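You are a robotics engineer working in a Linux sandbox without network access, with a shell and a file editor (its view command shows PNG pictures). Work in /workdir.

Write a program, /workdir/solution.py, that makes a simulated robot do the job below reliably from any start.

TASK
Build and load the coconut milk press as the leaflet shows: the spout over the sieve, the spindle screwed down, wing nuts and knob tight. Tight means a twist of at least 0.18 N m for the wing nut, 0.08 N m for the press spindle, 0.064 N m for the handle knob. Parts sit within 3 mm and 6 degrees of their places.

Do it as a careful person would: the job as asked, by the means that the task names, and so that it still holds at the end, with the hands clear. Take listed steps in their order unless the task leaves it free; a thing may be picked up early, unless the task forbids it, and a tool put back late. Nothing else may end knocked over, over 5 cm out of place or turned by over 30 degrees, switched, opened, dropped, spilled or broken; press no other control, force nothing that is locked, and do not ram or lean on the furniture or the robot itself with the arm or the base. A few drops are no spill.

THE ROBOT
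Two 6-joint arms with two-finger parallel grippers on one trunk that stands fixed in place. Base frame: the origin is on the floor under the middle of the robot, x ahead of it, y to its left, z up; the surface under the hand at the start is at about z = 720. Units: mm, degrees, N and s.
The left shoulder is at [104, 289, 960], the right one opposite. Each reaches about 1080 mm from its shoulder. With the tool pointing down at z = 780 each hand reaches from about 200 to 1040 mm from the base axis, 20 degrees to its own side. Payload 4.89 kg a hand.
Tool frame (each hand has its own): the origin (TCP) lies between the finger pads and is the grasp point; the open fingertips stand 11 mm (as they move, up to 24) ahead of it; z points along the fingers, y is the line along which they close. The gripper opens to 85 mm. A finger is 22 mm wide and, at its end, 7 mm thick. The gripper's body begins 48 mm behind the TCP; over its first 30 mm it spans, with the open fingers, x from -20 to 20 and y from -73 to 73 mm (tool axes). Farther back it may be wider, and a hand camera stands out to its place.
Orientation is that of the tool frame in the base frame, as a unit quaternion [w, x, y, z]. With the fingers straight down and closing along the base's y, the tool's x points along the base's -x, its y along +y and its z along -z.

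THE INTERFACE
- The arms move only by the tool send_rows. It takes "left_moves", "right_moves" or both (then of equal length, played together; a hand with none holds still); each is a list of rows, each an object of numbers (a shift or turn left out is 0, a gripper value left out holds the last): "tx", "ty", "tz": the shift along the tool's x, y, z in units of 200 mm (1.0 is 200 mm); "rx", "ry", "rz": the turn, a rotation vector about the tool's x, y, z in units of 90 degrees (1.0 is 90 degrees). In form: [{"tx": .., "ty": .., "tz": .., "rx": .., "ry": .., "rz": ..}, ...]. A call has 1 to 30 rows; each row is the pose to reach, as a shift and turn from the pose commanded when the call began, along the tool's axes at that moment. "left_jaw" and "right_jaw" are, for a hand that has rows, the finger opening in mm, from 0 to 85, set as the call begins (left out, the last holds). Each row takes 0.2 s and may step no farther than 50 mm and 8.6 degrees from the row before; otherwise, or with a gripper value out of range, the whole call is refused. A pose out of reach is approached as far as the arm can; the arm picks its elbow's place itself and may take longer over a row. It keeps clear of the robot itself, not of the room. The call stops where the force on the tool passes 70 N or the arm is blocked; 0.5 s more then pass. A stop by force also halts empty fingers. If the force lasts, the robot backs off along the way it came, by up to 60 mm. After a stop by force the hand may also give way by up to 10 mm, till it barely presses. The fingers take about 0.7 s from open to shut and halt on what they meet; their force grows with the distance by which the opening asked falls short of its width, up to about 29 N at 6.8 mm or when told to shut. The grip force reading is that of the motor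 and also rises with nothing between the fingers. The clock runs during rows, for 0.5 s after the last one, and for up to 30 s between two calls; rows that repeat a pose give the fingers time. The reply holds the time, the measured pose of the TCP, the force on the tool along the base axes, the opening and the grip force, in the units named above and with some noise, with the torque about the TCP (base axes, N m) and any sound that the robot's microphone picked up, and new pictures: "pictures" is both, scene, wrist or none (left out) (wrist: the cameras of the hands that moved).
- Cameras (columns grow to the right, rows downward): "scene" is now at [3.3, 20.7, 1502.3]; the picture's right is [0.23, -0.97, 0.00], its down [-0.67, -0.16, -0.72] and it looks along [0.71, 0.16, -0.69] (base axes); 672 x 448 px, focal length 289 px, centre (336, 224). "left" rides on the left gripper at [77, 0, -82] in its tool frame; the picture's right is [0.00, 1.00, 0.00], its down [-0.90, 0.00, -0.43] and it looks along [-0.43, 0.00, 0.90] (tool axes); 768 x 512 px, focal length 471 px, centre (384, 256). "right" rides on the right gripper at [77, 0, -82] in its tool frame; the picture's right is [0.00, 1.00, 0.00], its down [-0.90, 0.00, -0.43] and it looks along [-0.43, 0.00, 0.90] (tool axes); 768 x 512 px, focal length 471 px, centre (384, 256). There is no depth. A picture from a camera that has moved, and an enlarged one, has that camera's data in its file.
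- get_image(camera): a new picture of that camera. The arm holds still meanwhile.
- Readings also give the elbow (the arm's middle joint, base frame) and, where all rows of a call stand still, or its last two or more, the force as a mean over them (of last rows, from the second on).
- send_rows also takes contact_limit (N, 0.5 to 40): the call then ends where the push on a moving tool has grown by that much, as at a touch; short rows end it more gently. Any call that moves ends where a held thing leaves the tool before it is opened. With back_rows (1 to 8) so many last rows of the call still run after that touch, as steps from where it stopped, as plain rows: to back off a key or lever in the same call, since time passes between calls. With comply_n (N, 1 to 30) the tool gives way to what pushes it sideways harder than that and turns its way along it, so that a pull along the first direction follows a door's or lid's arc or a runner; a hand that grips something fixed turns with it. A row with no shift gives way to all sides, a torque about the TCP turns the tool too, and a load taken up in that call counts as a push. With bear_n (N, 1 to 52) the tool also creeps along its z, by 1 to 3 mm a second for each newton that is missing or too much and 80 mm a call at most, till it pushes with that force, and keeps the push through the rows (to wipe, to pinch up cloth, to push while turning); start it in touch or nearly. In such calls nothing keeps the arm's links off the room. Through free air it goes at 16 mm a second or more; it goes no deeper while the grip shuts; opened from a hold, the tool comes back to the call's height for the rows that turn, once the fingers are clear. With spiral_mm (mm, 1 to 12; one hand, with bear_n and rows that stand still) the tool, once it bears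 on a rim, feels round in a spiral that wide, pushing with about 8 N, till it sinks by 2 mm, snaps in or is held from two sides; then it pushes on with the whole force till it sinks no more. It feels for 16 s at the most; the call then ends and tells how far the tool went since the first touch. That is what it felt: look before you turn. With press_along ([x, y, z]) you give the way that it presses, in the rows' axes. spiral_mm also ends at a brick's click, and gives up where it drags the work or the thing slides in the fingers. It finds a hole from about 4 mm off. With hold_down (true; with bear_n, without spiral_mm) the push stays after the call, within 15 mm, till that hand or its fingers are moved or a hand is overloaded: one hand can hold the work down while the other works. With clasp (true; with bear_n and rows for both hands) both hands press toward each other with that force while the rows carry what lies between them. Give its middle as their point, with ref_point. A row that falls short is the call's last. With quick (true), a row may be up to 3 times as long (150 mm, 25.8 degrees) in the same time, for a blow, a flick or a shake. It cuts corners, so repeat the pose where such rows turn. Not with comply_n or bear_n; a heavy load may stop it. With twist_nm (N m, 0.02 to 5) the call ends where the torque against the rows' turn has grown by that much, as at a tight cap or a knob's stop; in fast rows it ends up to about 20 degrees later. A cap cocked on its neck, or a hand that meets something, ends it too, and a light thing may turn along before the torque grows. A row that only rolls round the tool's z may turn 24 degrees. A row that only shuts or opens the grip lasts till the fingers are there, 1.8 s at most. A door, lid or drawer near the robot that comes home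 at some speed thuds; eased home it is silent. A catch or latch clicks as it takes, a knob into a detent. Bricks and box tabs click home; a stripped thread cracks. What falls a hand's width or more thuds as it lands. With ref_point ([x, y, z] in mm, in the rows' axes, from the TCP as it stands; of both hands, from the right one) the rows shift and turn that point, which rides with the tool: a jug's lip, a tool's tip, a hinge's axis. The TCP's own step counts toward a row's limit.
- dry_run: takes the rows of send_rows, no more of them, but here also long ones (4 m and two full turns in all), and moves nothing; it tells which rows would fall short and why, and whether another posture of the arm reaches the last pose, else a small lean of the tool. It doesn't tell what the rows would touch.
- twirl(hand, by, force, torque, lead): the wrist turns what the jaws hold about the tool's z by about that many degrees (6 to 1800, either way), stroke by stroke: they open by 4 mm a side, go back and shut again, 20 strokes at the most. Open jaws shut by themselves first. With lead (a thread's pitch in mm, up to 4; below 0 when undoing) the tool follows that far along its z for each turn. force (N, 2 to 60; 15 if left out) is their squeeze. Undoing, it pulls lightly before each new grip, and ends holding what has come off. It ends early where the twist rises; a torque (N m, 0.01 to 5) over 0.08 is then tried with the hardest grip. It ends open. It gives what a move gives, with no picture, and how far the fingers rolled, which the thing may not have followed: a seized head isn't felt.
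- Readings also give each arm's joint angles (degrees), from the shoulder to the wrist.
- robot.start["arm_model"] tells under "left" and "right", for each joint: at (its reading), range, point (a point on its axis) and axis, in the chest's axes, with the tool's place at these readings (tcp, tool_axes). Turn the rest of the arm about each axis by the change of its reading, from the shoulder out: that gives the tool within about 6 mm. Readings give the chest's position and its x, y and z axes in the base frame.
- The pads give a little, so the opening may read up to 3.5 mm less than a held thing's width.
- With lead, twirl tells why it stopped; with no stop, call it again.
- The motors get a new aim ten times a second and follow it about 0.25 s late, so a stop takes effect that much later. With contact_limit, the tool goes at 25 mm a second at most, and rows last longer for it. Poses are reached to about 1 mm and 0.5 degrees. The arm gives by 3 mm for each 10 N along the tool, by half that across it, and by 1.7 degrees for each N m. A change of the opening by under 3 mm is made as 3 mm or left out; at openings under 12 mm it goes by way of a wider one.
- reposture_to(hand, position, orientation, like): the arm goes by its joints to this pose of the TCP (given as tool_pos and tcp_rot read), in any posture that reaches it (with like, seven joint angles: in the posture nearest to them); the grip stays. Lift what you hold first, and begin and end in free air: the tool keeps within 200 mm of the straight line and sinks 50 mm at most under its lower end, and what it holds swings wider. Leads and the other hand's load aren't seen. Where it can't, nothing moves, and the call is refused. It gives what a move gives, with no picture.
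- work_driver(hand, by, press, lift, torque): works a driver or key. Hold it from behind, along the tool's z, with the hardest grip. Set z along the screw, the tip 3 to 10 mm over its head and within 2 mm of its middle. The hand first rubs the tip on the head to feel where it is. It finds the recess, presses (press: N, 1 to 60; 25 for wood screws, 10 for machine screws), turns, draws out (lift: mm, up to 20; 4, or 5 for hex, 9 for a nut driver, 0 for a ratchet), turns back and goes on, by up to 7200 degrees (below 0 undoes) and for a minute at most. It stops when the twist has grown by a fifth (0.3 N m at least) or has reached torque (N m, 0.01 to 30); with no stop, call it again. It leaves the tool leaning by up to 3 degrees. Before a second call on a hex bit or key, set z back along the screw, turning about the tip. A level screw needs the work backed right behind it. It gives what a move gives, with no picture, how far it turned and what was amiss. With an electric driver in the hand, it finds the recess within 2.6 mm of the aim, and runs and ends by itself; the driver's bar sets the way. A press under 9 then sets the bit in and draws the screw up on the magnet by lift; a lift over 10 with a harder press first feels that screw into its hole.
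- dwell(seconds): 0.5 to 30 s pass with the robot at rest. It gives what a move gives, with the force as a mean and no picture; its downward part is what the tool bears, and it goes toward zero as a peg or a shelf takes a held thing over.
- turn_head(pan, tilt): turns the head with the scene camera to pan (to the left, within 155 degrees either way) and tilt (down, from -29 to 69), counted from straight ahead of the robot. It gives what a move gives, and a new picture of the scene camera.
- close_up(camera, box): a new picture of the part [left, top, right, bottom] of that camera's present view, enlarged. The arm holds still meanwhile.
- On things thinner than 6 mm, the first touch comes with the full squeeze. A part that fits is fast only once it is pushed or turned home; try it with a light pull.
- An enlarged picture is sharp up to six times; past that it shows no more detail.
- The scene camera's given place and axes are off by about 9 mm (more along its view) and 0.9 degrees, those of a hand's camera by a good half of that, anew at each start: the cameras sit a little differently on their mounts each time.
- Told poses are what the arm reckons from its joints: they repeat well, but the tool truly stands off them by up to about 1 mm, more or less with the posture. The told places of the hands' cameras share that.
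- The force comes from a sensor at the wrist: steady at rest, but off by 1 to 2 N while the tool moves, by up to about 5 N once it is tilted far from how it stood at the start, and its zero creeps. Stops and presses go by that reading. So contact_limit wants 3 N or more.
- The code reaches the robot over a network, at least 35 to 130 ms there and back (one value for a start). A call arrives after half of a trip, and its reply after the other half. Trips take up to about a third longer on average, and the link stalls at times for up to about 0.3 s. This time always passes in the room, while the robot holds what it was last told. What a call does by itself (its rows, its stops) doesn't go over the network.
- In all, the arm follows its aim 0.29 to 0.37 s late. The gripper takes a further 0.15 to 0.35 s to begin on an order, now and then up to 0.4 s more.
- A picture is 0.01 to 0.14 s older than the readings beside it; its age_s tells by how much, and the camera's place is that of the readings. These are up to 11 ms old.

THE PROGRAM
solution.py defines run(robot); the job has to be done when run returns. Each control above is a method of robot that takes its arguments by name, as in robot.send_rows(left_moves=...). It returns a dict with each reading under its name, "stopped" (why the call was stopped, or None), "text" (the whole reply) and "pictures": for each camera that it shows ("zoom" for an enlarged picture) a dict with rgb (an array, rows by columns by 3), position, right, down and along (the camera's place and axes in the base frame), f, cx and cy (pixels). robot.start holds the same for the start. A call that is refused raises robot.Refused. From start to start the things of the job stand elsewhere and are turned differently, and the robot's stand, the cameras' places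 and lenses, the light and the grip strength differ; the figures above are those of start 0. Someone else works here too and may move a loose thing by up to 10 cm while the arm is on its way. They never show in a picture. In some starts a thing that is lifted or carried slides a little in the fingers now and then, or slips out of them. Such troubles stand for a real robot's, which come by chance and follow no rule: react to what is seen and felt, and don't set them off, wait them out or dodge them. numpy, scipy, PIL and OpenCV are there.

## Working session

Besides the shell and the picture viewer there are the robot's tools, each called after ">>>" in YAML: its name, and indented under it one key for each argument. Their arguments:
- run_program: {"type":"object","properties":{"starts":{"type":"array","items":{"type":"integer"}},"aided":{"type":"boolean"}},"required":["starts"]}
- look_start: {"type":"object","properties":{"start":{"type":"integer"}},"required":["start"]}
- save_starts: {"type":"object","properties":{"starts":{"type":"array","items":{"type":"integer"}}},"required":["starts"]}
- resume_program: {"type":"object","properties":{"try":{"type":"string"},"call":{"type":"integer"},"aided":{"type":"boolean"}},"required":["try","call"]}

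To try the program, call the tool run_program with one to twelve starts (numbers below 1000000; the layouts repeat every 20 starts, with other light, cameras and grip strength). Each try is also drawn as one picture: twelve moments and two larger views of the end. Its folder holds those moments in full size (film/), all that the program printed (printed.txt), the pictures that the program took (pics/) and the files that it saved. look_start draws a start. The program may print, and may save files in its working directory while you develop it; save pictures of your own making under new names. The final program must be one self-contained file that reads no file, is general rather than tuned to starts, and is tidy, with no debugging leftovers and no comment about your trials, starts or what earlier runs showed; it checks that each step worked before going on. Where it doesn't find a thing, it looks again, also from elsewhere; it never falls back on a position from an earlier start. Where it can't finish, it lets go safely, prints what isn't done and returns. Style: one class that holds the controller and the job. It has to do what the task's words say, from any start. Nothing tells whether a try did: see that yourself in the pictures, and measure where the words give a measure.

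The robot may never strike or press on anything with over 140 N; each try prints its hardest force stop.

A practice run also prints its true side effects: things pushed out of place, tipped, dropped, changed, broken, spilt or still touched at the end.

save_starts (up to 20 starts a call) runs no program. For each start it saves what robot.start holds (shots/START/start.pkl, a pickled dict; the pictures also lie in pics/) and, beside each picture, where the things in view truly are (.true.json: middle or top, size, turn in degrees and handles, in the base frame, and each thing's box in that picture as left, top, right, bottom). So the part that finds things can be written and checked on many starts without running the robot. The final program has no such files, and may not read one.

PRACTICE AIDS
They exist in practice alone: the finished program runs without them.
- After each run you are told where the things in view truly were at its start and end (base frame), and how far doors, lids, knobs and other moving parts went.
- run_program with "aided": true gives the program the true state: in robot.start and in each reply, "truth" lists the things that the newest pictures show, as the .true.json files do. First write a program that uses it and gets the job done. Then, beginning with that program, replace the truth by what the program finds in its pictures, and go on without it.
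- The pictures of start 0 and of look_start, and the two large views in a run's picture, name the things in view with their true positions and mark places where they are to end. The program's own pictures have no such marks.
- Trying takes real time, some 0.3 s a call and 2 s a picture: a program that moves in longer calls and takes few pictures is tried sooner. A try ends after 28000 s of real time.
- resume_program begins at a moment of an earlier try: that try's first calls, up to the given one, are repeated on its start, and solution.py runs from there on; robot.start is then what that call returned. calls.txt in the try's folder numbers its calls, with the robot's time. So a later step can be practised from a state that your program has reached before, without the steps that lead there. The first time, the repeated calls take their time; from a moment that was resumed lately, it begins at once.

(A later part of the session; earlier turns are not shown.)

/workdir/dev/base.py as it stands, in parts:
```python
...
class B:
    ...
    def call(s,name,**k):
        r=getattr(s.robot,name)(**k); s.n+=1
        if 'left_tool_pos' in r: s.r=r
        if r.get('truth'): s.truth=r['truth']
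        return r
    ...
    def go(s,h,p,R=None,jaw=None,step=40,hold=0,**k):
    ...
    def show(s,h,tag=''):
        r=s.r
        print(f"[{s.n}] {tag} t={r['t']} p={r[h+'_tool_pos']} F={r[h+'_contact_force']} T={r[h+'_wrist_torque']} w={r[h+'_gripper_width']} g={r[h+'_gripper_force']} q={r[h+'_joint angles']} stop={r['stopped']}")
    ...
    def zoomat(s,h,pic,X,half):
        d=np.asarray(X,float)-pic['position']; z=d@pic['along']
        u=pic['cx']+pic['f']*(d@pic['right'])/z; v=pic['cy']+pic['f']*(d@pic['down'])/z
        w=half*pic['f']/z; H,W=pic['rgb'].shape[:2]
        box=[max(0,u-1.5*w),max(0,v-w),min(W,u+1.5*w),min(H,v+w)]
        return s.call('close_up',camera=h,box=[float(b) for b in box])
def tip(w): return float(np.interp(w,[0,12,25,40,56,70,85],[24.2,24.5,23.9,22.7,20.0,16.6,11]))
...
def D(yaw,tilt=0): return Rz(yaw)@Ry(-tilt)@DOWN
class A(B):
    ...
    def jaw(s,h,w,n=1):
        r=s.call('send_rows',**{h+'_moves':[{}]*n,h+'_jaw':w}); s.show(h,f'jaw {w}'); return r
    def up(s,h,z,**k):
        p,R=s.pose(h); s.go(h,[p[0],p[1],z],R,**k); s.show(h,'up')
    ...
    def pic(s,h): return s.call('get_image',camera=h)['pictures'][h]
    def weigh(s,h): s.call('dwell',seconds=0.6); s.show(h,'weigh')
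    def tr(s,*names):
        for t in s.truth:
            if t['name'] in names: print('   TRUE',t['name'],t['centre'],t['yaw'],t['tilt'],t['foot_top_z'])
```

```bash
cd /workdir; sed -e 's/ q=.*stop=/ /' $(ls -d runs/* | tail -1)/printed.txt | cut -c1-150 | grep -v " up "; tail -3 $(ls -d runs/* | tail -1)/calls.txt; ls $(ls -d runs/* | tail -1)/pics | grep png | tr '\n' ' '
```

```text
===== catch beaker
[8] at t=9.6 p=[608.8, 270.1, 761.9] F=[0.5, 0.0, 0.5] T=[-0.01, 0.07, 0.01] w=72.4 g=0.1 None
[9] weigh t=10.8 p=[608.8, 270.1, 761.7] F=[0.2, 0.3, 0.8] T=[-0.05, 0.03, 0.01] w=72.4 g=0.0 None
[10] jaw 49 t=12.9 p=[608.8, 270.1, 761.8] F=[0.3, 0.0, 0.6] T=[-0.01, 0.03, 0.01] w=54.0 g=23.8 None
[12] weigh t=15.6 p=[609.7, 270.3, 776.9] F=[0.7, 0.4, -0.6] T=[-0.05, 0.09, -0.01] w=54.0 g=24.1 None
   TRUE catch beaker [609.0, 270.0, 757.0] -86.0 0 [739.0, 775.0]
[16] above t=22.4 p=[729.8, 108.9, 795.1] F=[0.5, 0.5, -0.5] T=[-0.08, 0.07, 0.01] w=54.0 g=24.2 None
   TRUE catch beaker [730.0, 108.0, 775.0] -86.0 1 [757.0, 794.0]
[18] set, expect 770.2 t=26.0 p=[729.5, 108.7, 771.9] F=[0.3, 0.2, 1.3] T=[-0.01, 0.04, 0.0] w=54.0 g=24.2 stopped in row 15 (left hand): the force on
[20] jaw 72 t=27.4 p=[729.5, 108.7, 771.9] F=[0.3, 0.0, 0.4] T=[0.0, 0.04, 0.01] w=72.0 g=0.1 None
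   TRUE press stand [718.0, 54.0, 817.0] 168.0 0 [720.0, 915.0]
   TRUE catch beaker [729.0, 108.0, 752.0] -86.0 0 [734.0, 770.0]
===== milk sieve
[28] at t=37.8 p=[699.0, 275.6, 754.8] F=[0.6, 0.7, 1.1] T=[-0.12, 0.08, 0.02] w=72.0 g=0.1 None
[29] weigh t=39.0 p=[699.1, 275.6, 754.9] F=[0.4, 0.8, 1.4] T=[-0.12, 0.06, 0.02] w=72.0 g=0.1 None
[30] jaw 52 t=40.5 p=[699.0, 275.7, 755.2] F=[0.2, 0.0, 1.0] T=[-0.02, 0.03, 0.01] w=57.6 g=29.9 None
[32] weigh t=43.0 p=[699.0, 275.9, 768.9] F=[1.0, 0.3, -0.3] T=[-0.04, 0.14, -0.02] w=57.6 g=30.3 None
   TRUE milk sieve [699.0, 275.0, 749.0] -86.0 1 [738.0, 759.0]
[36] above t=50.3 p=[729.0, 109.9, 809.4] F=[0.5, 0.1, 0.8] T=[-0.01, 0.08, 0.01] w=57.6 g=30.3 None
   TRUE milk sieve [729.0, 110.0, 789.0] -8.0 0 [778.0, 800.0]
[38] set, expect 784.5 t=53.7 p=[730.1, 108.8, 786.8] F=[0.1, -0.2, 1.8] T=[0.03, 0.02, 0.0] w=57.6 g=30.0 stopped in row 14 (left hand): the force on
[40] jaw 72 t=55.1 p=[730.1, 108.8, 786.8] F=[0.1, -0.3, 1.0] T=[0.04, 0.02, 0.0] w=72.4 g=0.1 None
   TRUE press stand [718.0, 54.0, 817.0] 168.0 0 [720.0, 915.0]
   TRUE milk sieve [730.0, 109.0, 766.0] -8.0 0 [756.0, 777.0]
===== drip pan
[48] at t=65.3 p=[819.6, 429.6, 758.0] F=[0.1, 0.1, 0.3] T=[-0.02, 0.01, 0.01] w=22.0 g=0.1 None
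[49] weigh t=66.5 p=[819.5, 429.6, 758.0] F=[0.1, 0.2, 0.3] T=[-0.03, 0.02, 0.01] w=22.0 g=0.1 None
[50] jaw 0 t=68.0 p=[819.5, 429.7, 757.9] F=[0.2, 0.2, 0.2] T=[-0.01, -0.01, -0.01] w=4.0 g=36.9 None
[52] weigh t=70.5 p=[819.5, 429.4, 772.0] F=[0.4, -0.1, -1.0] T=[0.02, -0.01, -0.02] w=4.0 g=36.2 None
   TRUE drip pan [752.0, 425.0, 751.0] -86.0 0 [738.0, 764.0]
[56] above t=78.7 p=[699.8, -33.9, 836.3] F=[0.5, 0.2, -1.1] T=[-0.09, 0.09, 0.01] w=4.0 g=36.8 None
   TRUE drip pan [714.0, 31.0, 813.0] 170.0 0 [800.0, 827.0]
[58] set, expect 811.3 t=82.3 p=[699.7, -34.3, 813.8] F=[0.6, 0.7, 0.7] T=[-0.1, 0.01, 0.01] w=4.0 g=35.6 stopped in row 15 (left hand): the force on 
[60] jaw 22 t=83.9 p=[699.7, -34.3, 813.8] F=[0.3, 0.3, 0.5] T=[-0.06, 0.04, 0.0] w=22.0 g=0.1 None
   TRUE press stand [718.0, 54.0, 817.0] 168.0 0 [720.0, 915.0]
   TRUE drip pan [713.0, 31.0, 791.0] 170.0 0 [778.0, 804.0]
===== strainer dish
[68] at t=94.1 p=[788.2, 296.8, 749.3] F=[0.7, -0.2, 0.8] T=[0.02, 0.1, 0.01] w=84.8 g=0.1 None
[69] weigh t=95.2 p=[788.1, 296.8, 749.3] F=[0.7, 0.0, 0.6] T=[-0.01, 0.09, 0.01] w=84.8 g=0.0 None
[70] jaw 74 t=97.2 p=[788.2, 296.8, 749.6] F=[0.2, 0.0, 3.1] T=[0.02, 0.09, 0.01] w=80.8 g=39.7 None
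[72] weigh t=99.7 p=[787.8, 296.7, 763.5] F=[0.2, 0.2, -0.4] T=[-0.03, 0.03, -0.01] w=80.8 g=38.4 None
   TRUE strainer dish [787.0, 297.0, 747.0] -86.0 0 [738.0, 757.0]
[76] above t=106.8 p=[710.0, 15.4, 842.3] F=[0.1, 0.4, -0.4] T=[-0.05, 0.01, 0.0] w=80.8 g=39.0 None
   TRUE strainer dish [709.0, 15.0, 826.0] -73.0 0 [816.0, 836.0]
[78] set, expect 817.0 t=110.2 p=[709.8, 15.4, 816.8] F=[0.2, 0.5, 0.6] T=[-0.06, 0.03, 0.01] w=80.8 g=38.7 None
[80] jaw 85 t=111.6 p=[709.8, 15.3, 816.8] F=[0.2, 0.3, 1.0] T=[-0.04, 0.02, 0.01] w=85.1 g=0.2 None
   TRUE press stand [718.0, 54.0, 817.0] 168.0 0 [720.0, 915.0]
   TRUE strainer dish [710.0, 14.0, 791.0] -72.0 0 [782.0, 801.0]
===== press cylinder
[88] at t=122.2 p=[605.4, 435.1, 784.3] F=[0.3, 0.2, 0.4] T=[-0.02, 0.04, 0.01] w=85.1 g=0.1 None
[89] weigh t=123.4 p=[605.4, 435.1, 784.5] F=[0.4, 0.1, 0.4] T=[0.0, 0.05, 0.01] w=85.1 g=0.0 None
[90] jaw 65 t=125.3 p=[605.5, 435.1, 784.6] F=[0.2, 0.5, 0.4] T=[-0.09, 0.04, 0.0] w=72.0 g=38.7 None
[92] weigh t=127.8 p=[605.3, 435.2, 798.6] F=[0.4, -0.3, -0.7] T=[0.04, 0.05, -0.02] w=72.0 g=38.6 None
   TRUE press cylinder [604.0, 435.0, 771.0] -86.0 0 [738.0, 804.0]
[96] above t=135.6 p=[710.8, 15.1, 870.3] F=[0.8, 0.1, -0.4] T=[-0.01, 0.1, 0.0] w=72.0 g=38.2 None
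   TRUE press cylinder [710.0, 15.0, 843.0] -98.0 0 [809.0, 876.0]
[98] set, expect 844.9 t=139.2 p=[710.1, 14.8, 847.9] F=[0.8, 0.4, 0.8] T=[0.0, 0.05, 0.0] w=72.0 g=39.1 stopped in row 15 (left hand): the force on t
[100] jaw 85 t=140.6 p=[710.1, 14.8, 847.9] F=[0.5, 0.5, 0.2] T=[-0.05, 0.06, 0.01] w=85.1 g=0.0 None
   TRUE press stand [718.0, 54.0, 817.0] 168.0 0 [720.0, 915.0]
   TRUE press cylinder [709.0, 15.0, 820.0] -98.0 0 [787.0, 853.0]
===== coconut bundle
[108] at t=150.6 p=[648.4, 353.0, 758.2] F=[0.4, 0.1, 0.4] T=[-0.01, 0.06, 0.0] w=72.4 g=0.1 None
[109] weigh t=151.8 p=[648.4, 353.0, 758.4] F=[0.5, 0.0, 0.6] T=[-0.01, 0.08, 0.0] w=72.4 g=0.1 None
[110] jaw 52 t=153.7 p=[648.4, 353.0, 758.5] F=[0.7, 0.3, 0.5] T=[-0.03, 0.09, 0.0] w=55.6 g=18.0 None
[112] weigh t=156.2 p=[648.2, 352.8, 772.2] F=[0.5, 0.8, -0.8] T=[-0.11, 0.07, -0.02] w=55.6 g=17.4 None
   TRUE coconut bundle [648.0, 353.0, 756.0] -86.0 0 [738.0, 774.0]
[116] above t=163.1 p=[710.1, 15.0, 898.3] F=[0.4, -0.2, 0.2] T=[0.04, 0.06, 0.01] w=55.3 g=16.6 None
   TRUE coconut bundle [710.0, 15.0, 879.0] -94.0 0 [861.0, 897.0]
[118] set, expect 873.0 t=166.5 p=[710.2, 14.6, 873.4] F=[0.6, 0.5, 0.9] T=[-0.03, 0.05, 0.01] w=55.3 g=17.2 None
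[120] jaw 72 t=167.9 p=[710.4, 14.6, 872.5] F=[0.3, 0.6, 0.3] T=[-0.07, 0.04, 0.01] w=72.4 g=0.1 None
   TRUE press stand [718.0, 54.0, 817.0] 168.0 0 [720.0, 915.0]
   TRUE coconut bundle [710.0, 14.0, 805.0] -93.0 0 [787.0, 823.0]
===== wooden plunger
[130] at t=180.5 p=[629.0, -160.1, 769.5] F=[0.2, -0.2, 0.3] T=[0.03, 0.02, 0.01] w=34.0 g=0.1 None
[131] weigh t=181.7 p=[629.1, -160.1, 769.7] F=[0.0, -0.2, 0.2] T=[0.03, 0.0, 0.01] w=34.0 g=0.0 None
[132] jaw 15 t=183.8 p=[629.1, -160.1, 769.8] F=[-0.1, -0.3, 0.3] T=[0.04, -0.01, 0.0] w=22.0 g=38.6 None
[134] weigh t=186.3 p=[629.0, -159.9, 783.5] F=[0.1, -0.1, -0.9] T=[0.01, 0.02, 0.01] w=22.0 g=38.7 None
   TRUE wooden plunger [628.0, -160.0, 758.0] -104.0 0 [738.0, 778.0]
[138] above t=192.1 p=[709.7, 14.4, 906.6] F=[0.1, -0.1, 0.1] T=[0.02, 0.03, 0.02] w=22.0 g=39.0 None
   TRUE wooden plunger [709.0, 14.0, 881.0] -117.0 0 [861.0, 901.0]
[140] set, expect 866.0 t=197.3 p=[709.7, 14.3, 868.7] F=[0.5, -0.3, 1.5] T=[0.06, 0.06, 0.01] w=22.0 g=38.6 stopped in row 23 (right hand): the force
[142] jaw 34 t=198.7 p=[709.6, 14.4, 868.7] F=[0.3, -0.2, 0.5] T=[0.03, 0.05, 0.02] w=34.4 g=0.1 None
   TRUE press stand [718.0, 54.0, 817.0] 168.0 0 [720.0, 915.0]
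   TRUE wooden plunger [709.0, 14.0, 843.0] -117.0 0 [823.0, 863.0]
===== cross beam
[150] at t=209.3 p=[798.1, -281.3, 749.0] F=[-0.2, 0.0, 0.4] T=[0.01, -0.02, 0.0] w=48.4 g=0.0 None
[151] weigh t=210.5 p=[798.1, -281.3, 749.1] F=[-0.1, 0.0, 0.4] T=[0.0, 0.01, 0.01] w=48.4 g=0.1 None
[152] jaw 0 t=211.8 p=[798.0, -281.2, 749.2] F=[0.2, -0.5, 0.3] T=[0.22, 0.01, 0.0] w=30.1 g=39.6 None
[154] weigh t=214.5 p=[798.1, -281.2, 764.2] F=[0.3, 0.1, -2.8] T=[0.0, 0.05, 0.0] w=30.1 g=39.6 None
   TRUE cross beam [798.0, -281.0, 747.0] -105.0 0 [739.0, 755.0]
[158] above t=220.9 p=[710.0, 14.6, 950.5] F=[0.3, -0.3, -2.1] T=[0.03, 0.04, 0.01] w=30.1 g=39.9 None
   TRUE cross beam [710.0, 14.0, 933.0] -12.0 0 [925.0, 941.0]
[160] set, expect 910.5 t=226.4 p=[710.1, 14.9, 910.5] F=[0.2, 0.0, -2.1] T=[0.0, 0.04, 0.02] w=30.1 g=40.1 stopped in row 23 (right hand): the force 
[162] jaw 48 t=227.8 p=[710.1, 14.9, 910.5] F=[0.1, 0.2, 0.2] T=[-0.03, 0.02, 0.02] w=47.5 g=0.0 None
   TRUE press stand [718.0, 54.0, 817.0] 168.0 0 [720.0, 915.0]
   TRUE cross beam [710.0, 15.0, 893.0] -12.0 0 [885.0, 901.0]
164 230.2 s send_rows
165 230.3 s get_image
166 230.3 s close_up
000_left.png 000_right.png 000_scene.png 002_left.png 003_scene.png 006_left.png 015_left.png 020_left.png 023_zoom.png 027_left.png 031_left.png 039_left.png 045_left.png 047_zoom.png 052_left.png 056_left.png 064_left.png 069_left.png 072_zoom.png 076_left.png 080_left.png 088_left.png 093_left.png 096_zoom.png 100_left.png 104_left.png 112_left.png 117_left.png 119_zoom.png 124_left.png 127_left.png 135_left.png 140_left.png 143_zoom.png 147_left.png 149_zoom.png 153_right.png 161_right.png 165_right.png 168_zoom.png 172_right.png 175_right.png 183_right.png 188_right.png 190_zoom.png 194_right.png 195_zoom.png 
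```

```bash
cd /workdir; cat > dev/p1.py <<'E'
def near(y,ref,per=180): return ref+(y-ref+per/2)%per-per/2
def uv(a): return np.array([np.cos(np.radians(a)),np.sin(np.radians(a))])
def roll(b,h,deg,step=20,lead=0,pre=0,**k):
    n=int(np.ceil(abs(deg)/step))
    rows=[{}]*pre+[dict(rz=deg*(i+1)/n/90,tz=lead*deg/360*(i+1)/n/200) for i in range(n)]
    r=b.call('send_rows',**{h+'_moves':rows},**k); b.show(h,f'roll {deg}'); return r
def run(robot):
    b=A(robot); h='right'
    b.call('get_image',camera='scene')
    c=np.array([709.7,14.8]); ex=uv(168); P=c+88*ex
    xy=np.array([647,-224.]); z=725.5+tip(17)
    b.go(h,[*xy,1000],D(0),jaw=32); b.go(h,[*xy,z+30],D(0),hold=1); b.pic(h)
    b.go(h,[*xy,z],D(0),step=5,contact_limit=6); b.show(h,'at')
    b.jaw(h,0); b.up(h,1000); b.pic(h); b.tr('wing nut')
    zz=z-724+915
    b.go(h,[*P,1000],D(90)); b.go(h,[*P,zz+8],D(90),hold=2); p=b.pic(h); b.zoomat(h,p,[*P,915],25); b.tr('wing nut')
    r=b.go(h,[*P,zz-8],D(90),step=1,contact_limit=4); b.show(h,f'touch, flush at {zz}'); p=b.pic(h);b.zoomat(h,p,[*P,915],25); b.tr('wing nut')
    r=b.call('send_rows',right_moves=[{}]*3,bear_n=5); b.show(h,'bear'); print(r['text'].split('head pan')[1])
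    for k in range(3):
        r=roll(b,h,180,bear_n=5,twist_nm=0.2); print(r['text'].split('head pan')[1]); b.pic(h); b.tr('wing nut')
        b.jaw(h,46); roll(b,h,-180); b.jaw(h,0)
    r=b.call('twirl',hand=h,by=360,lead=1.25,torque=0.25); b.show(h,'twirl'); print(r['text'].split('head pan')[1]); b.pic(h); b.tr('wing nut')
E
cat dev/base.py dev/p1.py > solution.py
```

```text
(no output)
```

>>> resume_program:
  try: "011_start7"
  call: 164
  aided: true

```text
start 7: the program ran to its end; ended at 298 s after 33 calls; force stops 0; side effects: none; picture: runs/012_start7/film.png
truly, at the start (base frame, mm): press stand middle [718.0, 54.0, 817.0], turned 168.0 degrees; catch beaker middle [609.0, 270.0, 742.0], turned -86.0 degrees; milk sieve middle [699.0, 276.0, 734.0], turned -86.0 degrees; drip pan middle [752.0, 425.0, 737.0], turned -86.0 degrees; strainer dish middle [788.0, 297.0, 733.0], turned -86.0 degrees; press cylinder middle [605.0, 435.0, 757.0], turned -86.0 degrees; coconut bundle middle [648.0, 353.0, 742.0], turned -86.0 degrees; wooden plunger middle [629.0, -160.0, 744.0], turned -105.0 degrees; cross beam middle [798.0, -281.0, 732.0], turned -105.0 degrees; turning handle middle [730.0, -271.0, 729.0], turned -128.0 degrees; wing nut middle [647.0, -224.0, 734.0], turned 0.0 degrees; wing nut middle [697.0, -383.0, 734.0], turned 173.0 degrees; press spindle middle [713.0, -171.0, 765.0], turned -105.0 degrees; handle knob middle [570.0, -218.0, 733.0], turned -115.0 degrees; teal press tray middle [698.0, 361.0, 726.0], turned -86.0 degrees; teal spindle tray middle [697.0, -255.0, 733.0], turned -105.0 degrees
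truly, at the end (base frame, mm): press stand middle [718.0, 53.0, 817.0], turned 168.0 degrees; catch beaker middle [729.0, 108.0, 752.0], turned -86.0 degrees; milk sieve middle [729.0, 109.0, 766.0], turned -8.0 degrees; drip pan middle [713.0, 31.0, 791.0], turned 170.0 degrees; strainer dish middle [709.0, 15.0, 791.0], turned -72.0 degrees; press cylinder middle [709.0, 15.0, 820.0], turned -97.0 degrees; coconut bundle middle [710.0, 14.0, 805.0], turned -93.0 degrees; wooden plunger middle [709.0, 14.0, 843.0], turned -116.0 degrees; cross beam middle [710.0, 14.0, 893.0], turned -12.0 degrees; turning handle middle [730.0, -271.0, 729.0], turned -128.0 degrees; wing nut middle [624.0, 32.0, 916.0], turned 67.0 degrees; press spindle middle [713.0, -171.0, 765.0], turned -105.0 degrees; handle knob middle [570.0, -218.0, 733.0], turned -115.0 degrees; teal spindle tray middle [697.0, -255.0, 733.0], turned -105.0 degrees; teal press tray middle [698.0, 361.0, 726.0], turned -86.0 degrees
23.5, 33.2, 934.8] F=[0.0, -0.1, 4.6] T=[-0.03, 0.16, 0.02] w=16.7 g=39.6 q=[28.2, 34.6, 0.0, 75.3, 110.0, 90.1, -61.9] stop=None
, tilt: [0.2, 33.9]
[17] roll 180 t=252.9 p=[623.3, 32.1, 934.2] F=[-1.7, -3.1, 4.9] T=[-0.16, 0.08, 0.04] w=16.7 g=39.8 q=[28.1, 34.6, 0.0, 75.4, 110.1, 90.2, 117.9] stop=None
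, tilt: [0.2, 33.9]
   TRUE wing nut [624.0, 32.0, 918.0] -90.0 0 [908.0, 929.0]
[19] jaw 46 t=254.9 p=[623.3, 32.0, 934.2] F=[0.1, 0.2, 0.2] T=[-0.03, 0.04, 0.0] w=46.1 g=0.0 q=[28.1, 34.5, 0.0, 75.5, 110.1, 90.2, 118.0] stop=None
[20] roll -180 t=257.4 p=[623.7, 33.3, 931.7] F=[0.3, -0.1, 0.3] T=[0.02, 0.05, 0.01] w=46.1 g=0.1 q=[28.1, 34.8, 0.0, 75.5, 110.4, 89.8, -62.3] stop=None
[21] jaw 0 t=259.5 p=[623.6, 33.3, 931.8] F=[-0.6, 0.0, 0.0] T=[0.0, 0.05, 0.0] w=16.7 g=40.1 q=[28.1, 34.7, 0.0, 75.5, 110.4, 89.8, -62.0] stop=None
[22] roll 180 t=262.0 p=[623.4, 31.9, 931.0] F=[-1.4, -2.3, 3.7] T=[-0.05, 0.12, 0.04] w=16.7 g=39.7 q=[28.1, 34.8, 0.0, 75.6, 110.4, 90.3, 118.1] stop=None
, tilt: [0.2, 33.9]
   TRUE wing nut [624.0, 32.0, 918.0] 90.0 0 [907.0, 928.0]
[24] jaw 46 t=263.8 p=[623.3, 31.8, 931.0] F=[0.3, 0.1, 0.1] T=[-0.02, 0.06, 0.02] w=45.5 g=0.0 q=[28.1, 34.7, 0.0, 75.7, 110.5, 90.3, 118.1] stop=None
[25] roll -180 t=266.3 p=[623.4, 33.5, 929.2] F=[0.1, 0.2, -0.2] T=[-0.02, 0.02, 0.02] w=45.5 g=0.0 q=[28.2, 34.9, 0.0, 75.7, 110.7, 90.2, -62.1] stop=None
[26] jaw 0 t=268.7 p=[623.5, 33.4, 929.3] F=[-0.5, -0.1, -0.1] T=[0.0, -0.01, 0.01] w=16.7 g=39.8 q=[28.2, 34.9, 0.0, 75.7, 110.8, 90.2, -62.0] stop=None
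[27] roll 180 t=271.2 p=[623.5, 31.8, 928.3] F=[-2.0, -3.5, 6.7] T=[-0.17, 0.15, 0.04] w=16.7 g=39.3 q=[28.1, 34.8, 0.0, 75.9, 110.9, 90.2, 118.0] stop=None
, tilt: [0.2, 33.9]
   TRUE wing nut [624.0, 32.0, 917.0] -90.0 0 [907.0, 928.0]
[29] jaw 46 t=273.2 p=[623.6, 31.8, 928.4] F=[0.2, 0.5, 0.0] T=[-0.08, 0.02, 0.0] w=46.4 g=0.1 q=[28.1, 34.8, 0.0, 75.9, 110.9, 90.2, 118.0] stop=None
[30] roll -180 t=275.7 p=[623.5, 33.4, 925.7] F=[0.2, 0.0, 0.2] T=[0.0, 0.04, 0.01] w=46.4 g=0.1 q=[28.1, 35.1, 0.0, 75.9, 111.0, 89.8, -62.2] stop=None
[31] jaw 0 t=277.8 p=[623.5, 33.4, 925.8] F=[-0.1, -0.2, 0.1] T=[0.02, 0.01, 0.02] w=16.7 g=39.5 q=[28.1, 35.1, 0.0, 75.9, 111.0, 89.8, -62.2] stop=None
[32] twirl t=297.6 p=[623.5, 32.4, 925.3] F=[0.3, 0.0, 0.0] T=[0.0, 0.05, 0.01] w=25.6 g=0.1 q=[28.1, 35.1, 0.0, 75.9, 111.0, 90.0, 117.9] stop=None
, tilt: [0.2, 33.9]
fingers rolled: 360.0
strokes: 3
   TRUE wing nut [624.0, 32.0, 916.0] 67.0 0 [906.0, 927.0]
```

```bash
cd /workdir; cat > last.sh <<'E'
R=$(ls -d /workdir/runs/* | tail -1); echo $R; sed -e 's/ q=.*, \(-*[0-9.]*\)\] stop=/ j7=\1 /' $R/printed.txt | cut -c1-${1:-220}; tail -1 $R/calls.txt; ls $R/pics | grep png | sed 's/.png//' | tr '\n' ' '
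E
bash last.sh
```

```text
/workdir/runs/012_start7
[5] at t=236.5 p=[647.9, -223.3, 750.4] F=[0.5, 0.2, 0.5] T=[-0.03, 0.1, 0.03] w=31.7 g=0.0 j7=5.8 None
[6] jaw 0 t=238.0 p=[647.9, -223.3, 750.3] F=[0.4, 0.0, 0.3] T=[0.0, 0.09, 0.02] w=16.7 g=39.8 j7=5.8 None
[7] up t=240.1 p=[647.1, -223.3, 1000.0] F=[0.2, -0.2, -0.2] T=[0.03, 0.03, 0.0] w=16.7 g=39.4 j7=5.8 None
   TRUE wing nut [646.0, -223.0, 984.0] 0.0 0 [974.0, 995.0]
   TRUE wing nut [697.0, -383.0, 734.0] 173.0 0 [724.0, 745.0]
   TRUE wing nut [624.0, 32.0, 933.0] 90.0 0 [923.0, 944.0]
[13] touch, flush at 940.7692307692307 t=248.9 p=[623.7, 33.2, 934.8] F=[0.7, 0.4, 0.7] T=[-0.06, 0.1, 0.0] w=16.7 g=39.7 j7=-61.9 stopped in row 17 (right hand): the force on the tool changed by as much as was asked; th
   TRUE wing nut [624.0, 32.0, 919.0] 90.0 0 [908.0, 929.0]
[16] bear t=250.4 p=[623.5, 33.2, 934.8] F=[0.0, -0.1, 4.6] T=[-0.03, 0.16, 0.02] w=16.7 g=39.6 j7=-61.9 None
, tilt: [0.2, 33.9]
[17] roll 180 t=252.9 p=[623.3, 32.1, 934.2] F=[-1.7, -3.1, 4.9] T=[-0.16, 0.08, 0.04] w=16.7 g=39.8 j7=117.9 None
, tilt: [0.2, 33.9]
   TRUE wing nut [624.0, 32.0, 918.0] -90.0 0 [908.0, 929.0]
[19] jaw 46 t=254.9 p=[623.3, 32.0, 934.2] F=[0.1, 0.2, 0.2] T=[-0.03, 0.04, 0.0] w=46.1 g=0.0 j7=118.0 None
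[20] roll -180 t=257.4 p=[623.7, 33.3, 931.7] F=[0.3, -0.1, 0.3] T=[0.02, 0.05, 0.01] w=46.1 g=0.1 j7=-62.3 None
[21] jaw 0 t=259.5 p=[623.6, 33.3, 931.8] F=[-0.6, 0.0, 0.0] T=[0.0, 0.05, 0.0] w=16.7 g=40.1 j7=-62.0 None
[22] roll 180 t=262.0 p=[623.4, 31.9, 931.0] F=[-1.4, -2.3, 3.7] T=[-0.05, 0.12, 0.04] w=16.7 g=39.7 j7=118.1 None
, tilt: [0.2, 33.9]
   TRUE wing nut [624.0, 32.0, 918.0] 90.0 0 [907.0, 928.0]
[24] jaw 46 t=263.8 p=[623.3, 31.8, 931.0] F=[0.3, 0.1, 0.1] T=[-0.02, 0.06, 0.02] w=45.5 g=0.0 j7=118.1 None
[25] roll -180 t=266.3 p=[623.4, 33.5, 929.2] F=[0.1, 0.2, -0.2] T=[-0.02, 0.02, 0.02] w=45.5 g=0.0 j7=-62.1 None
[26] jaw 0 t=268.7 p=[623.5, 33.4, 929.3] F=[-0.5, -0.1, -0.1] T=[0.0, -0.01, 0.01] w=16.7 g=39.8 j7=-62.0 None
[27] roll 180 t=271.2 p=[623.5, 31.8, 928.3] F=[-2.0, -3.5, 6.7] T=[-0.17, 0.15, 0.04] w=16.7 g=39.3 j7=118.0 None
, tilt: [0.2, 33.9]
   TRUE wing nut [624.0, 32.0, 917.0] -90.0 0 [907.0, 928.0]
[29] jaw 46 t=273.2 p=[623.6, 31.8, 928.4] F=[0.2, 0.5, 0.0] T=[-0.08, 0.02, 0.0] w=46.4 g=0.1 j7=118.0 None
[30] roll -180 t=275.7 p=[623.5, 33.4, 925.7] F=[0.2, 0.0, 0.2] T=[0.0, 0.04, 0.01] w=46.4 g=0.1 j7=-62.2 None
[31] jaw 0 t=277.8 p=[623.5, 33.4, 925.8] F=[-0.1, -0.2, 0.1] T=[0.02, 0.01, 0.02] w=16.7 g=39.5 j7=-62.2 None
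[32] twirl t=297.6 p=[623.5, 32.4, 925.3] F=[0.3, 0.0, 0.0] T=[0.0, 0.05, 0.01] w=25.6 g=0.1 j7=117.9 None
, tilt: [0.2, 33.9]
fingers rolled: 360.0
strokes: 3
   TRUE wing nut [624.0, 32.0, 916.0] 67.0 0 [906.0, 927.0]
197 297.7 s get_image
195_scene 198_right 202_right 206_right 207_zoom 209_right 210_zoom 213_right 219_right 225_right 231_right 
```

```bash
cd /workdir; cat > dev/p1.py <<'E'
def near(y,ref,per=180): return ref+(y-ref+per/2)%per-per/2
def uv(a): return np.array([np.cos(np.radians(a)),np.sin(np.radians(a))])
def roll(b,h,deg,step=23,dz=0,pre=0,tag='',**k):
    n=int(np.ceil(abs(deg)/step))
    rows=[{}]*pre+[dict(rz=deg*(i+1)/n/90,tz=dz*(i+1)/n/200) for i in range(n)]
    r=b.call('send_rows',**{h+'_moves':rows},**k); b.show(h,f'roll {deg:.0f}{tag}'); return r
def j7(b,h): return b.r[h+'_joint angles'][6]
def extra(r): print('      >>',r['text'].split('head pan')[1].split('\n')[1:])
def run(robot):
    b=A(robot); h='right'
    b.call('get_image',camera='scene')
    c=np.array([709.7,14.8]); ex=uv(168)
    for k,(xy,y0,P) in enumerate([([647,-224.],0,c+88*ex),([697,-383.],-7,c-88*ex)]):
        z=725.5+tip(17)
        b.go(h,[*xy,1000],D(y0),jaw=32); b.go(h,[*xy,z+30],D(y0),hold=1)
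        b.go(h,[*xy,z],D(y0),step=8); b.show(h,'at')
        b.jaw(h,0); b.up(h,1000)
        zz=z-724+915
        b.go(h,[*P,1000],D(110)); b.go(h,[*P,zz+4],D(110),hold=1)
        r=b.go(h,[*P,zz-9],D(110),step=1,contact_limit=4); b.show(h,f'touch, flush at {zz}')
        for i in range(16):
            slow=k==1 and i>=10
            r=roll(b,h,180,step=8 if slow else 23,dz=1.2 if i==0 else 0.625,pre=1,twist_nm=0.12,right_jaw=0); extra(r)
            if r['stopped']: break
            roll(b,h,-180,pre=1,right_jaw=44)
        b.weigh(h); b.pic(h); b.tr('wing nut','press stand')
        for i in range(6):
            r=roll(b,h,3,step=1); extra(r)
            if abs(r[h+'_wrist_torque'][2])>0.36: break
        b.jaw(h,44); b.up(h,1000); b.pic(h); b.tr('wing nut','press stand')
    xy=[713,-171.]; z=770+tip(27)
    b.go(h,[*xy,1000],D(0),jaw=44); b.go(h,[*xy,z+40],D(0),hold=1); b.go(h,[*xy,z],D(0),step=8); b.jaw(h,0); b.up(h,z+30,step=5); b.up(h,1020); b.pic(h); b.tr('press spindle')
    zz=z-724+901
    b.go(h,[*c,1020],D(170)); b.go(h,[*c,zz+5],D(170),hold=1); b.pic(h); b.tr('press spindle')
    r=b.go(h,[*c,zz-12],D(170),step=1,contact_limit=4); b.show(h,f'touch, flush at {zz}'); b.pic(h); b.tr('press spindle')
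    for i in range(3):
        r=roll(b,h,300,dz=1.75*300/360+(i==0)*0.5,pre=1,twist_nm=0.1,right_jaw=0); extra(r); b.pic(h); b.tr('press spindle')
        roll(b,h,-300,pre=1,right_jaw=36)
    r=b.call('twirl',hand=h,by=720,lead=1.75,torque=0.16); b.show(h,'twirl'); extra(r); b.pic(h); b.tr('press spindle')
E
cat dev/base.py dev/p1.py > solution.py
```

```text
(no output)
```

>>> resume_program:
  try: "011_start7"
  call: 164
  aided: true

```text
start 7: the program ran to its end; ended at 510 s after 110 calls; force stops 0; side effects: none; picture: runs/013_start7/film.png
truly, at the start (base frame, mm): press stand middle [718.0, 54.0, 817.0], turned 168.0 degrees; catch beaker middle [609.0, 270.0, 742.0], turned -86.0 degrees; milk sieve middle [699.0, 276.0, 734.0], turned -86.0 degrees; drip pan middle [752.0, 425.0, 737.0], turned -86.0 degrees; strainer dish middle [788.0, 297.0, 733.0], turned -86.0 degrees; press cylinder middle [605.0, 435.0, 757.0], turned -86.0 degrees; coconut bundle middle [648.0, 353.0, 742.0], turned -86.0 degrees; wooden plunger middle [629.0, -160.0, 744.0], turned -105.0 degrees; cross beam middle [798.0, -281.0, 732.0], turned -105.0 degrees; turning handle middle [730.0, -271.0, 729.0], turned -128.0 degrees; wing nut middle [647.0, -224.0, 734.0], turned 0.0 degrees; wing nut middle [697.0, -383.0, 734.0], turned 173.0 degrees; press spindle middle [713.0, -171.0, 765.0], turned -105.0 degrees; handle knob middle [570.0, -218.0, 733.0], turned -115.0 degrees; teal press tray middle [698.0, 361.0, 726.0], turned -86.0 degrees; teal spindle tray middle [697.0, -255.0, 733.0], turned -105.0 degrees
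truly, at the end (base frame, mm): press stand middle [719.0, 54.0, 817.0], turned 168.0 degrees; catch beaker middle [730.0, 108.0, 752.0], turned -86.0 degrees; milk sieve middle [730.0, 109.0, 766.0], turned -9.0 degrees; drip pan middle [714.0, 31.0, 791.0], turned 169.0 degrees; strainer dish middle [710.0, 15.0, 791.0], turned -72.0 degrees; press cylinder middle [709.0, 15.0, 820.0], turned -98.0 degrees; wooden plunger middle [709.0, 14.0, 843.0], turned -117.0 degrees; cross beam middle [710.0, 15.0, 893.0], turned -12.0 degrees; turning handle middle [709.0, -276.0, 729.0], turned -120.0 degrees; wing nut middle [624.0, 33.0, 911.0], turned 75.0 degrees; wing nut middle [796.0, -4.0, 911.0], turned -90.0 degrees; press spindle middle [679.0, -192.0, 765.0], turned -98.0 degrees; handle knob middle [547.0, -218.0, 733.0], turned -113.0 degrees; teal spindle tray middle [671.0, -277.0, 733.0], turned -98.0 degrees; teal press tray middle [698.0, 361.0, 726.0], turned -86.0 degrees; press leaflet middle [1070.0, 66.0, 853.0], turned -111.0 degrees
.4, 85.4, 89.8, -63.4] stop=None
   TRUE press stand [719.0, 54.0, 817.0] 168.0 0 [720.0, 915.0]
   TRUE wing nut [796.0, -4.0, 911.0] -90.0 0 [901.0, 922.0]
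[91] jaw 0 t=467.0 p=[712.7, -171.4, 794.6] F=[0.0, 0.1, 0.3] T=[-0.02, 0.01, 0.01] w=0.0 g=26.7 q=[9.8, 41.1, 0.0, 87.4, 128.3, 90.0, 9.9] stop=None
[92] up t=468.9 p=[713.0, -171.4, 823.2] F=[0.0, -0.2, -0.3] T=[0.03, 0.01, 0.0] w=0.0 g=26.3 q=[9.8, 38.8, 0.0, 86.5, 125.1, 90.0, 9.9] stop=None
[93] up t=470.6 p=[712.5, -171.5, 1020.2] F=[-0.2, 0.1, -0.4] T=[-0.01, -0.01, 0.01] w=0.0 g=26.6 q=[9.8, 28.1, 0.0, 72.5, 100.6, 90.0, 9.9] stop=None
   TRUE press spindle [679.0, -192.0, 765.0] -98.0 0 [724.0, 805.0]
   TRUE press spindle [679.0, -192.0, 765.0] -98.0 0 [724.0, 805.0]
[98] touch, flush at 970.74 t=481.5 p=[709.8, 15.0, 959.1] F=[-0.1, -0.1, 0.5] T=[0.02, 0.0, 0.0] w=0.0 g=26.5 q=[23.9, 42.0, 0.0, 59.1, 101.3, 89.9, -146.4] stop=None
   TRUE press spindle [679.0, -192.0, 765.0] -98.0 0 [724.0, 805.0]
[100] roll 300 t=485.4 p=[709.7, 14.9, 957.2] F=[-0.1, -0.2, 0.2] T=[0.03, 0.0, 0.02] w=0.0 g=26.4 q=[24.0, 42.2, 0.0, 58.9, 101.1, 90.1, 154.0] stop=None
      >> []
   TRUE press spindle [679.0, -192.0, 765.0] -98.0 0 [724.0, 805.0]
[102] roll -300 t=489.6 p=[709.5, 14.6, 957.0] F=[0.0, -0.3, 0.0] T=[0.05, 0.0, 0.01] w=36.0 g=0.1 q=[23.9, 42.0, 0.0, 59.4, 101.8, 90.1, -146.5] stop=None
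[103] roll 300 t=493.9 p=[710.0, 14.8, 955.4] F=[0.0, -0.1, 0.2] T=[0.01, 0.01, 0.0] w=0.0 g=32.2 q=[23.9, 42.4, 0.0, 58.8, 101.1, 90.0, 153.8] stop=None
      >> []
   TRUE press spindle [679.0, -192.0, 765.0] -98.0 0 [724.0, 805.0]
[105] roll -300 t=498.3 p=[710.1, 15.0, 955.0] F=[-0.2, -0.2, 0.1] T=[0.03, -0.02, 0.02] w=36.0 g=0.2 q=[23.9, 42.3, 0.0, 59.1, 101.4, 89.9, -146.6] stop=None
[106] roll 300 t=502.6 p=[709.9, 14.7, 953.9] F=[0.2, 0.0, 0.2] T=[0.0, 0.04, 0.0] w=0.0 g=32.5 q=[23.9, 42.4, 0.0, 59.1, 101.4, 89.9, 154.1] stop=None
      >> []
   TRUE press spindle [679.0, -192.0, 765.0] -98.0 0 [724.0, 805.0]
[108] roll -300 t=507.0 p=[709.9, 15.0, 954.4] F=[-0.1, 0.2, 0.2] T=[-0.02, -0.01, 0.0] w=36.0 g=0.0 q=[23.8, 42.3, 0.0, 59.2, 101.5, 89.7, -146.5] stop=None
[109] twirl t=509.8 p=[709.9, 15.0, 954.4] F=[-0.2, 0.1, 0.2] T=[0.0, -0.02, -0.01] w=0.0 g=32.8 q=[23.8, 42.3, 0.0, 59.2, 101.5, 89.7, -146.5] stop=the jaws are shut, and hold nothing
      >> ['fingers rolled: 0.0', 'strokes: 0', 'stopped: the jaws are shut, and hold nothing']
   TRUE press spindle [679.0, -192.0, 765.0] -98.0 0 [724.0, 805.0]
```

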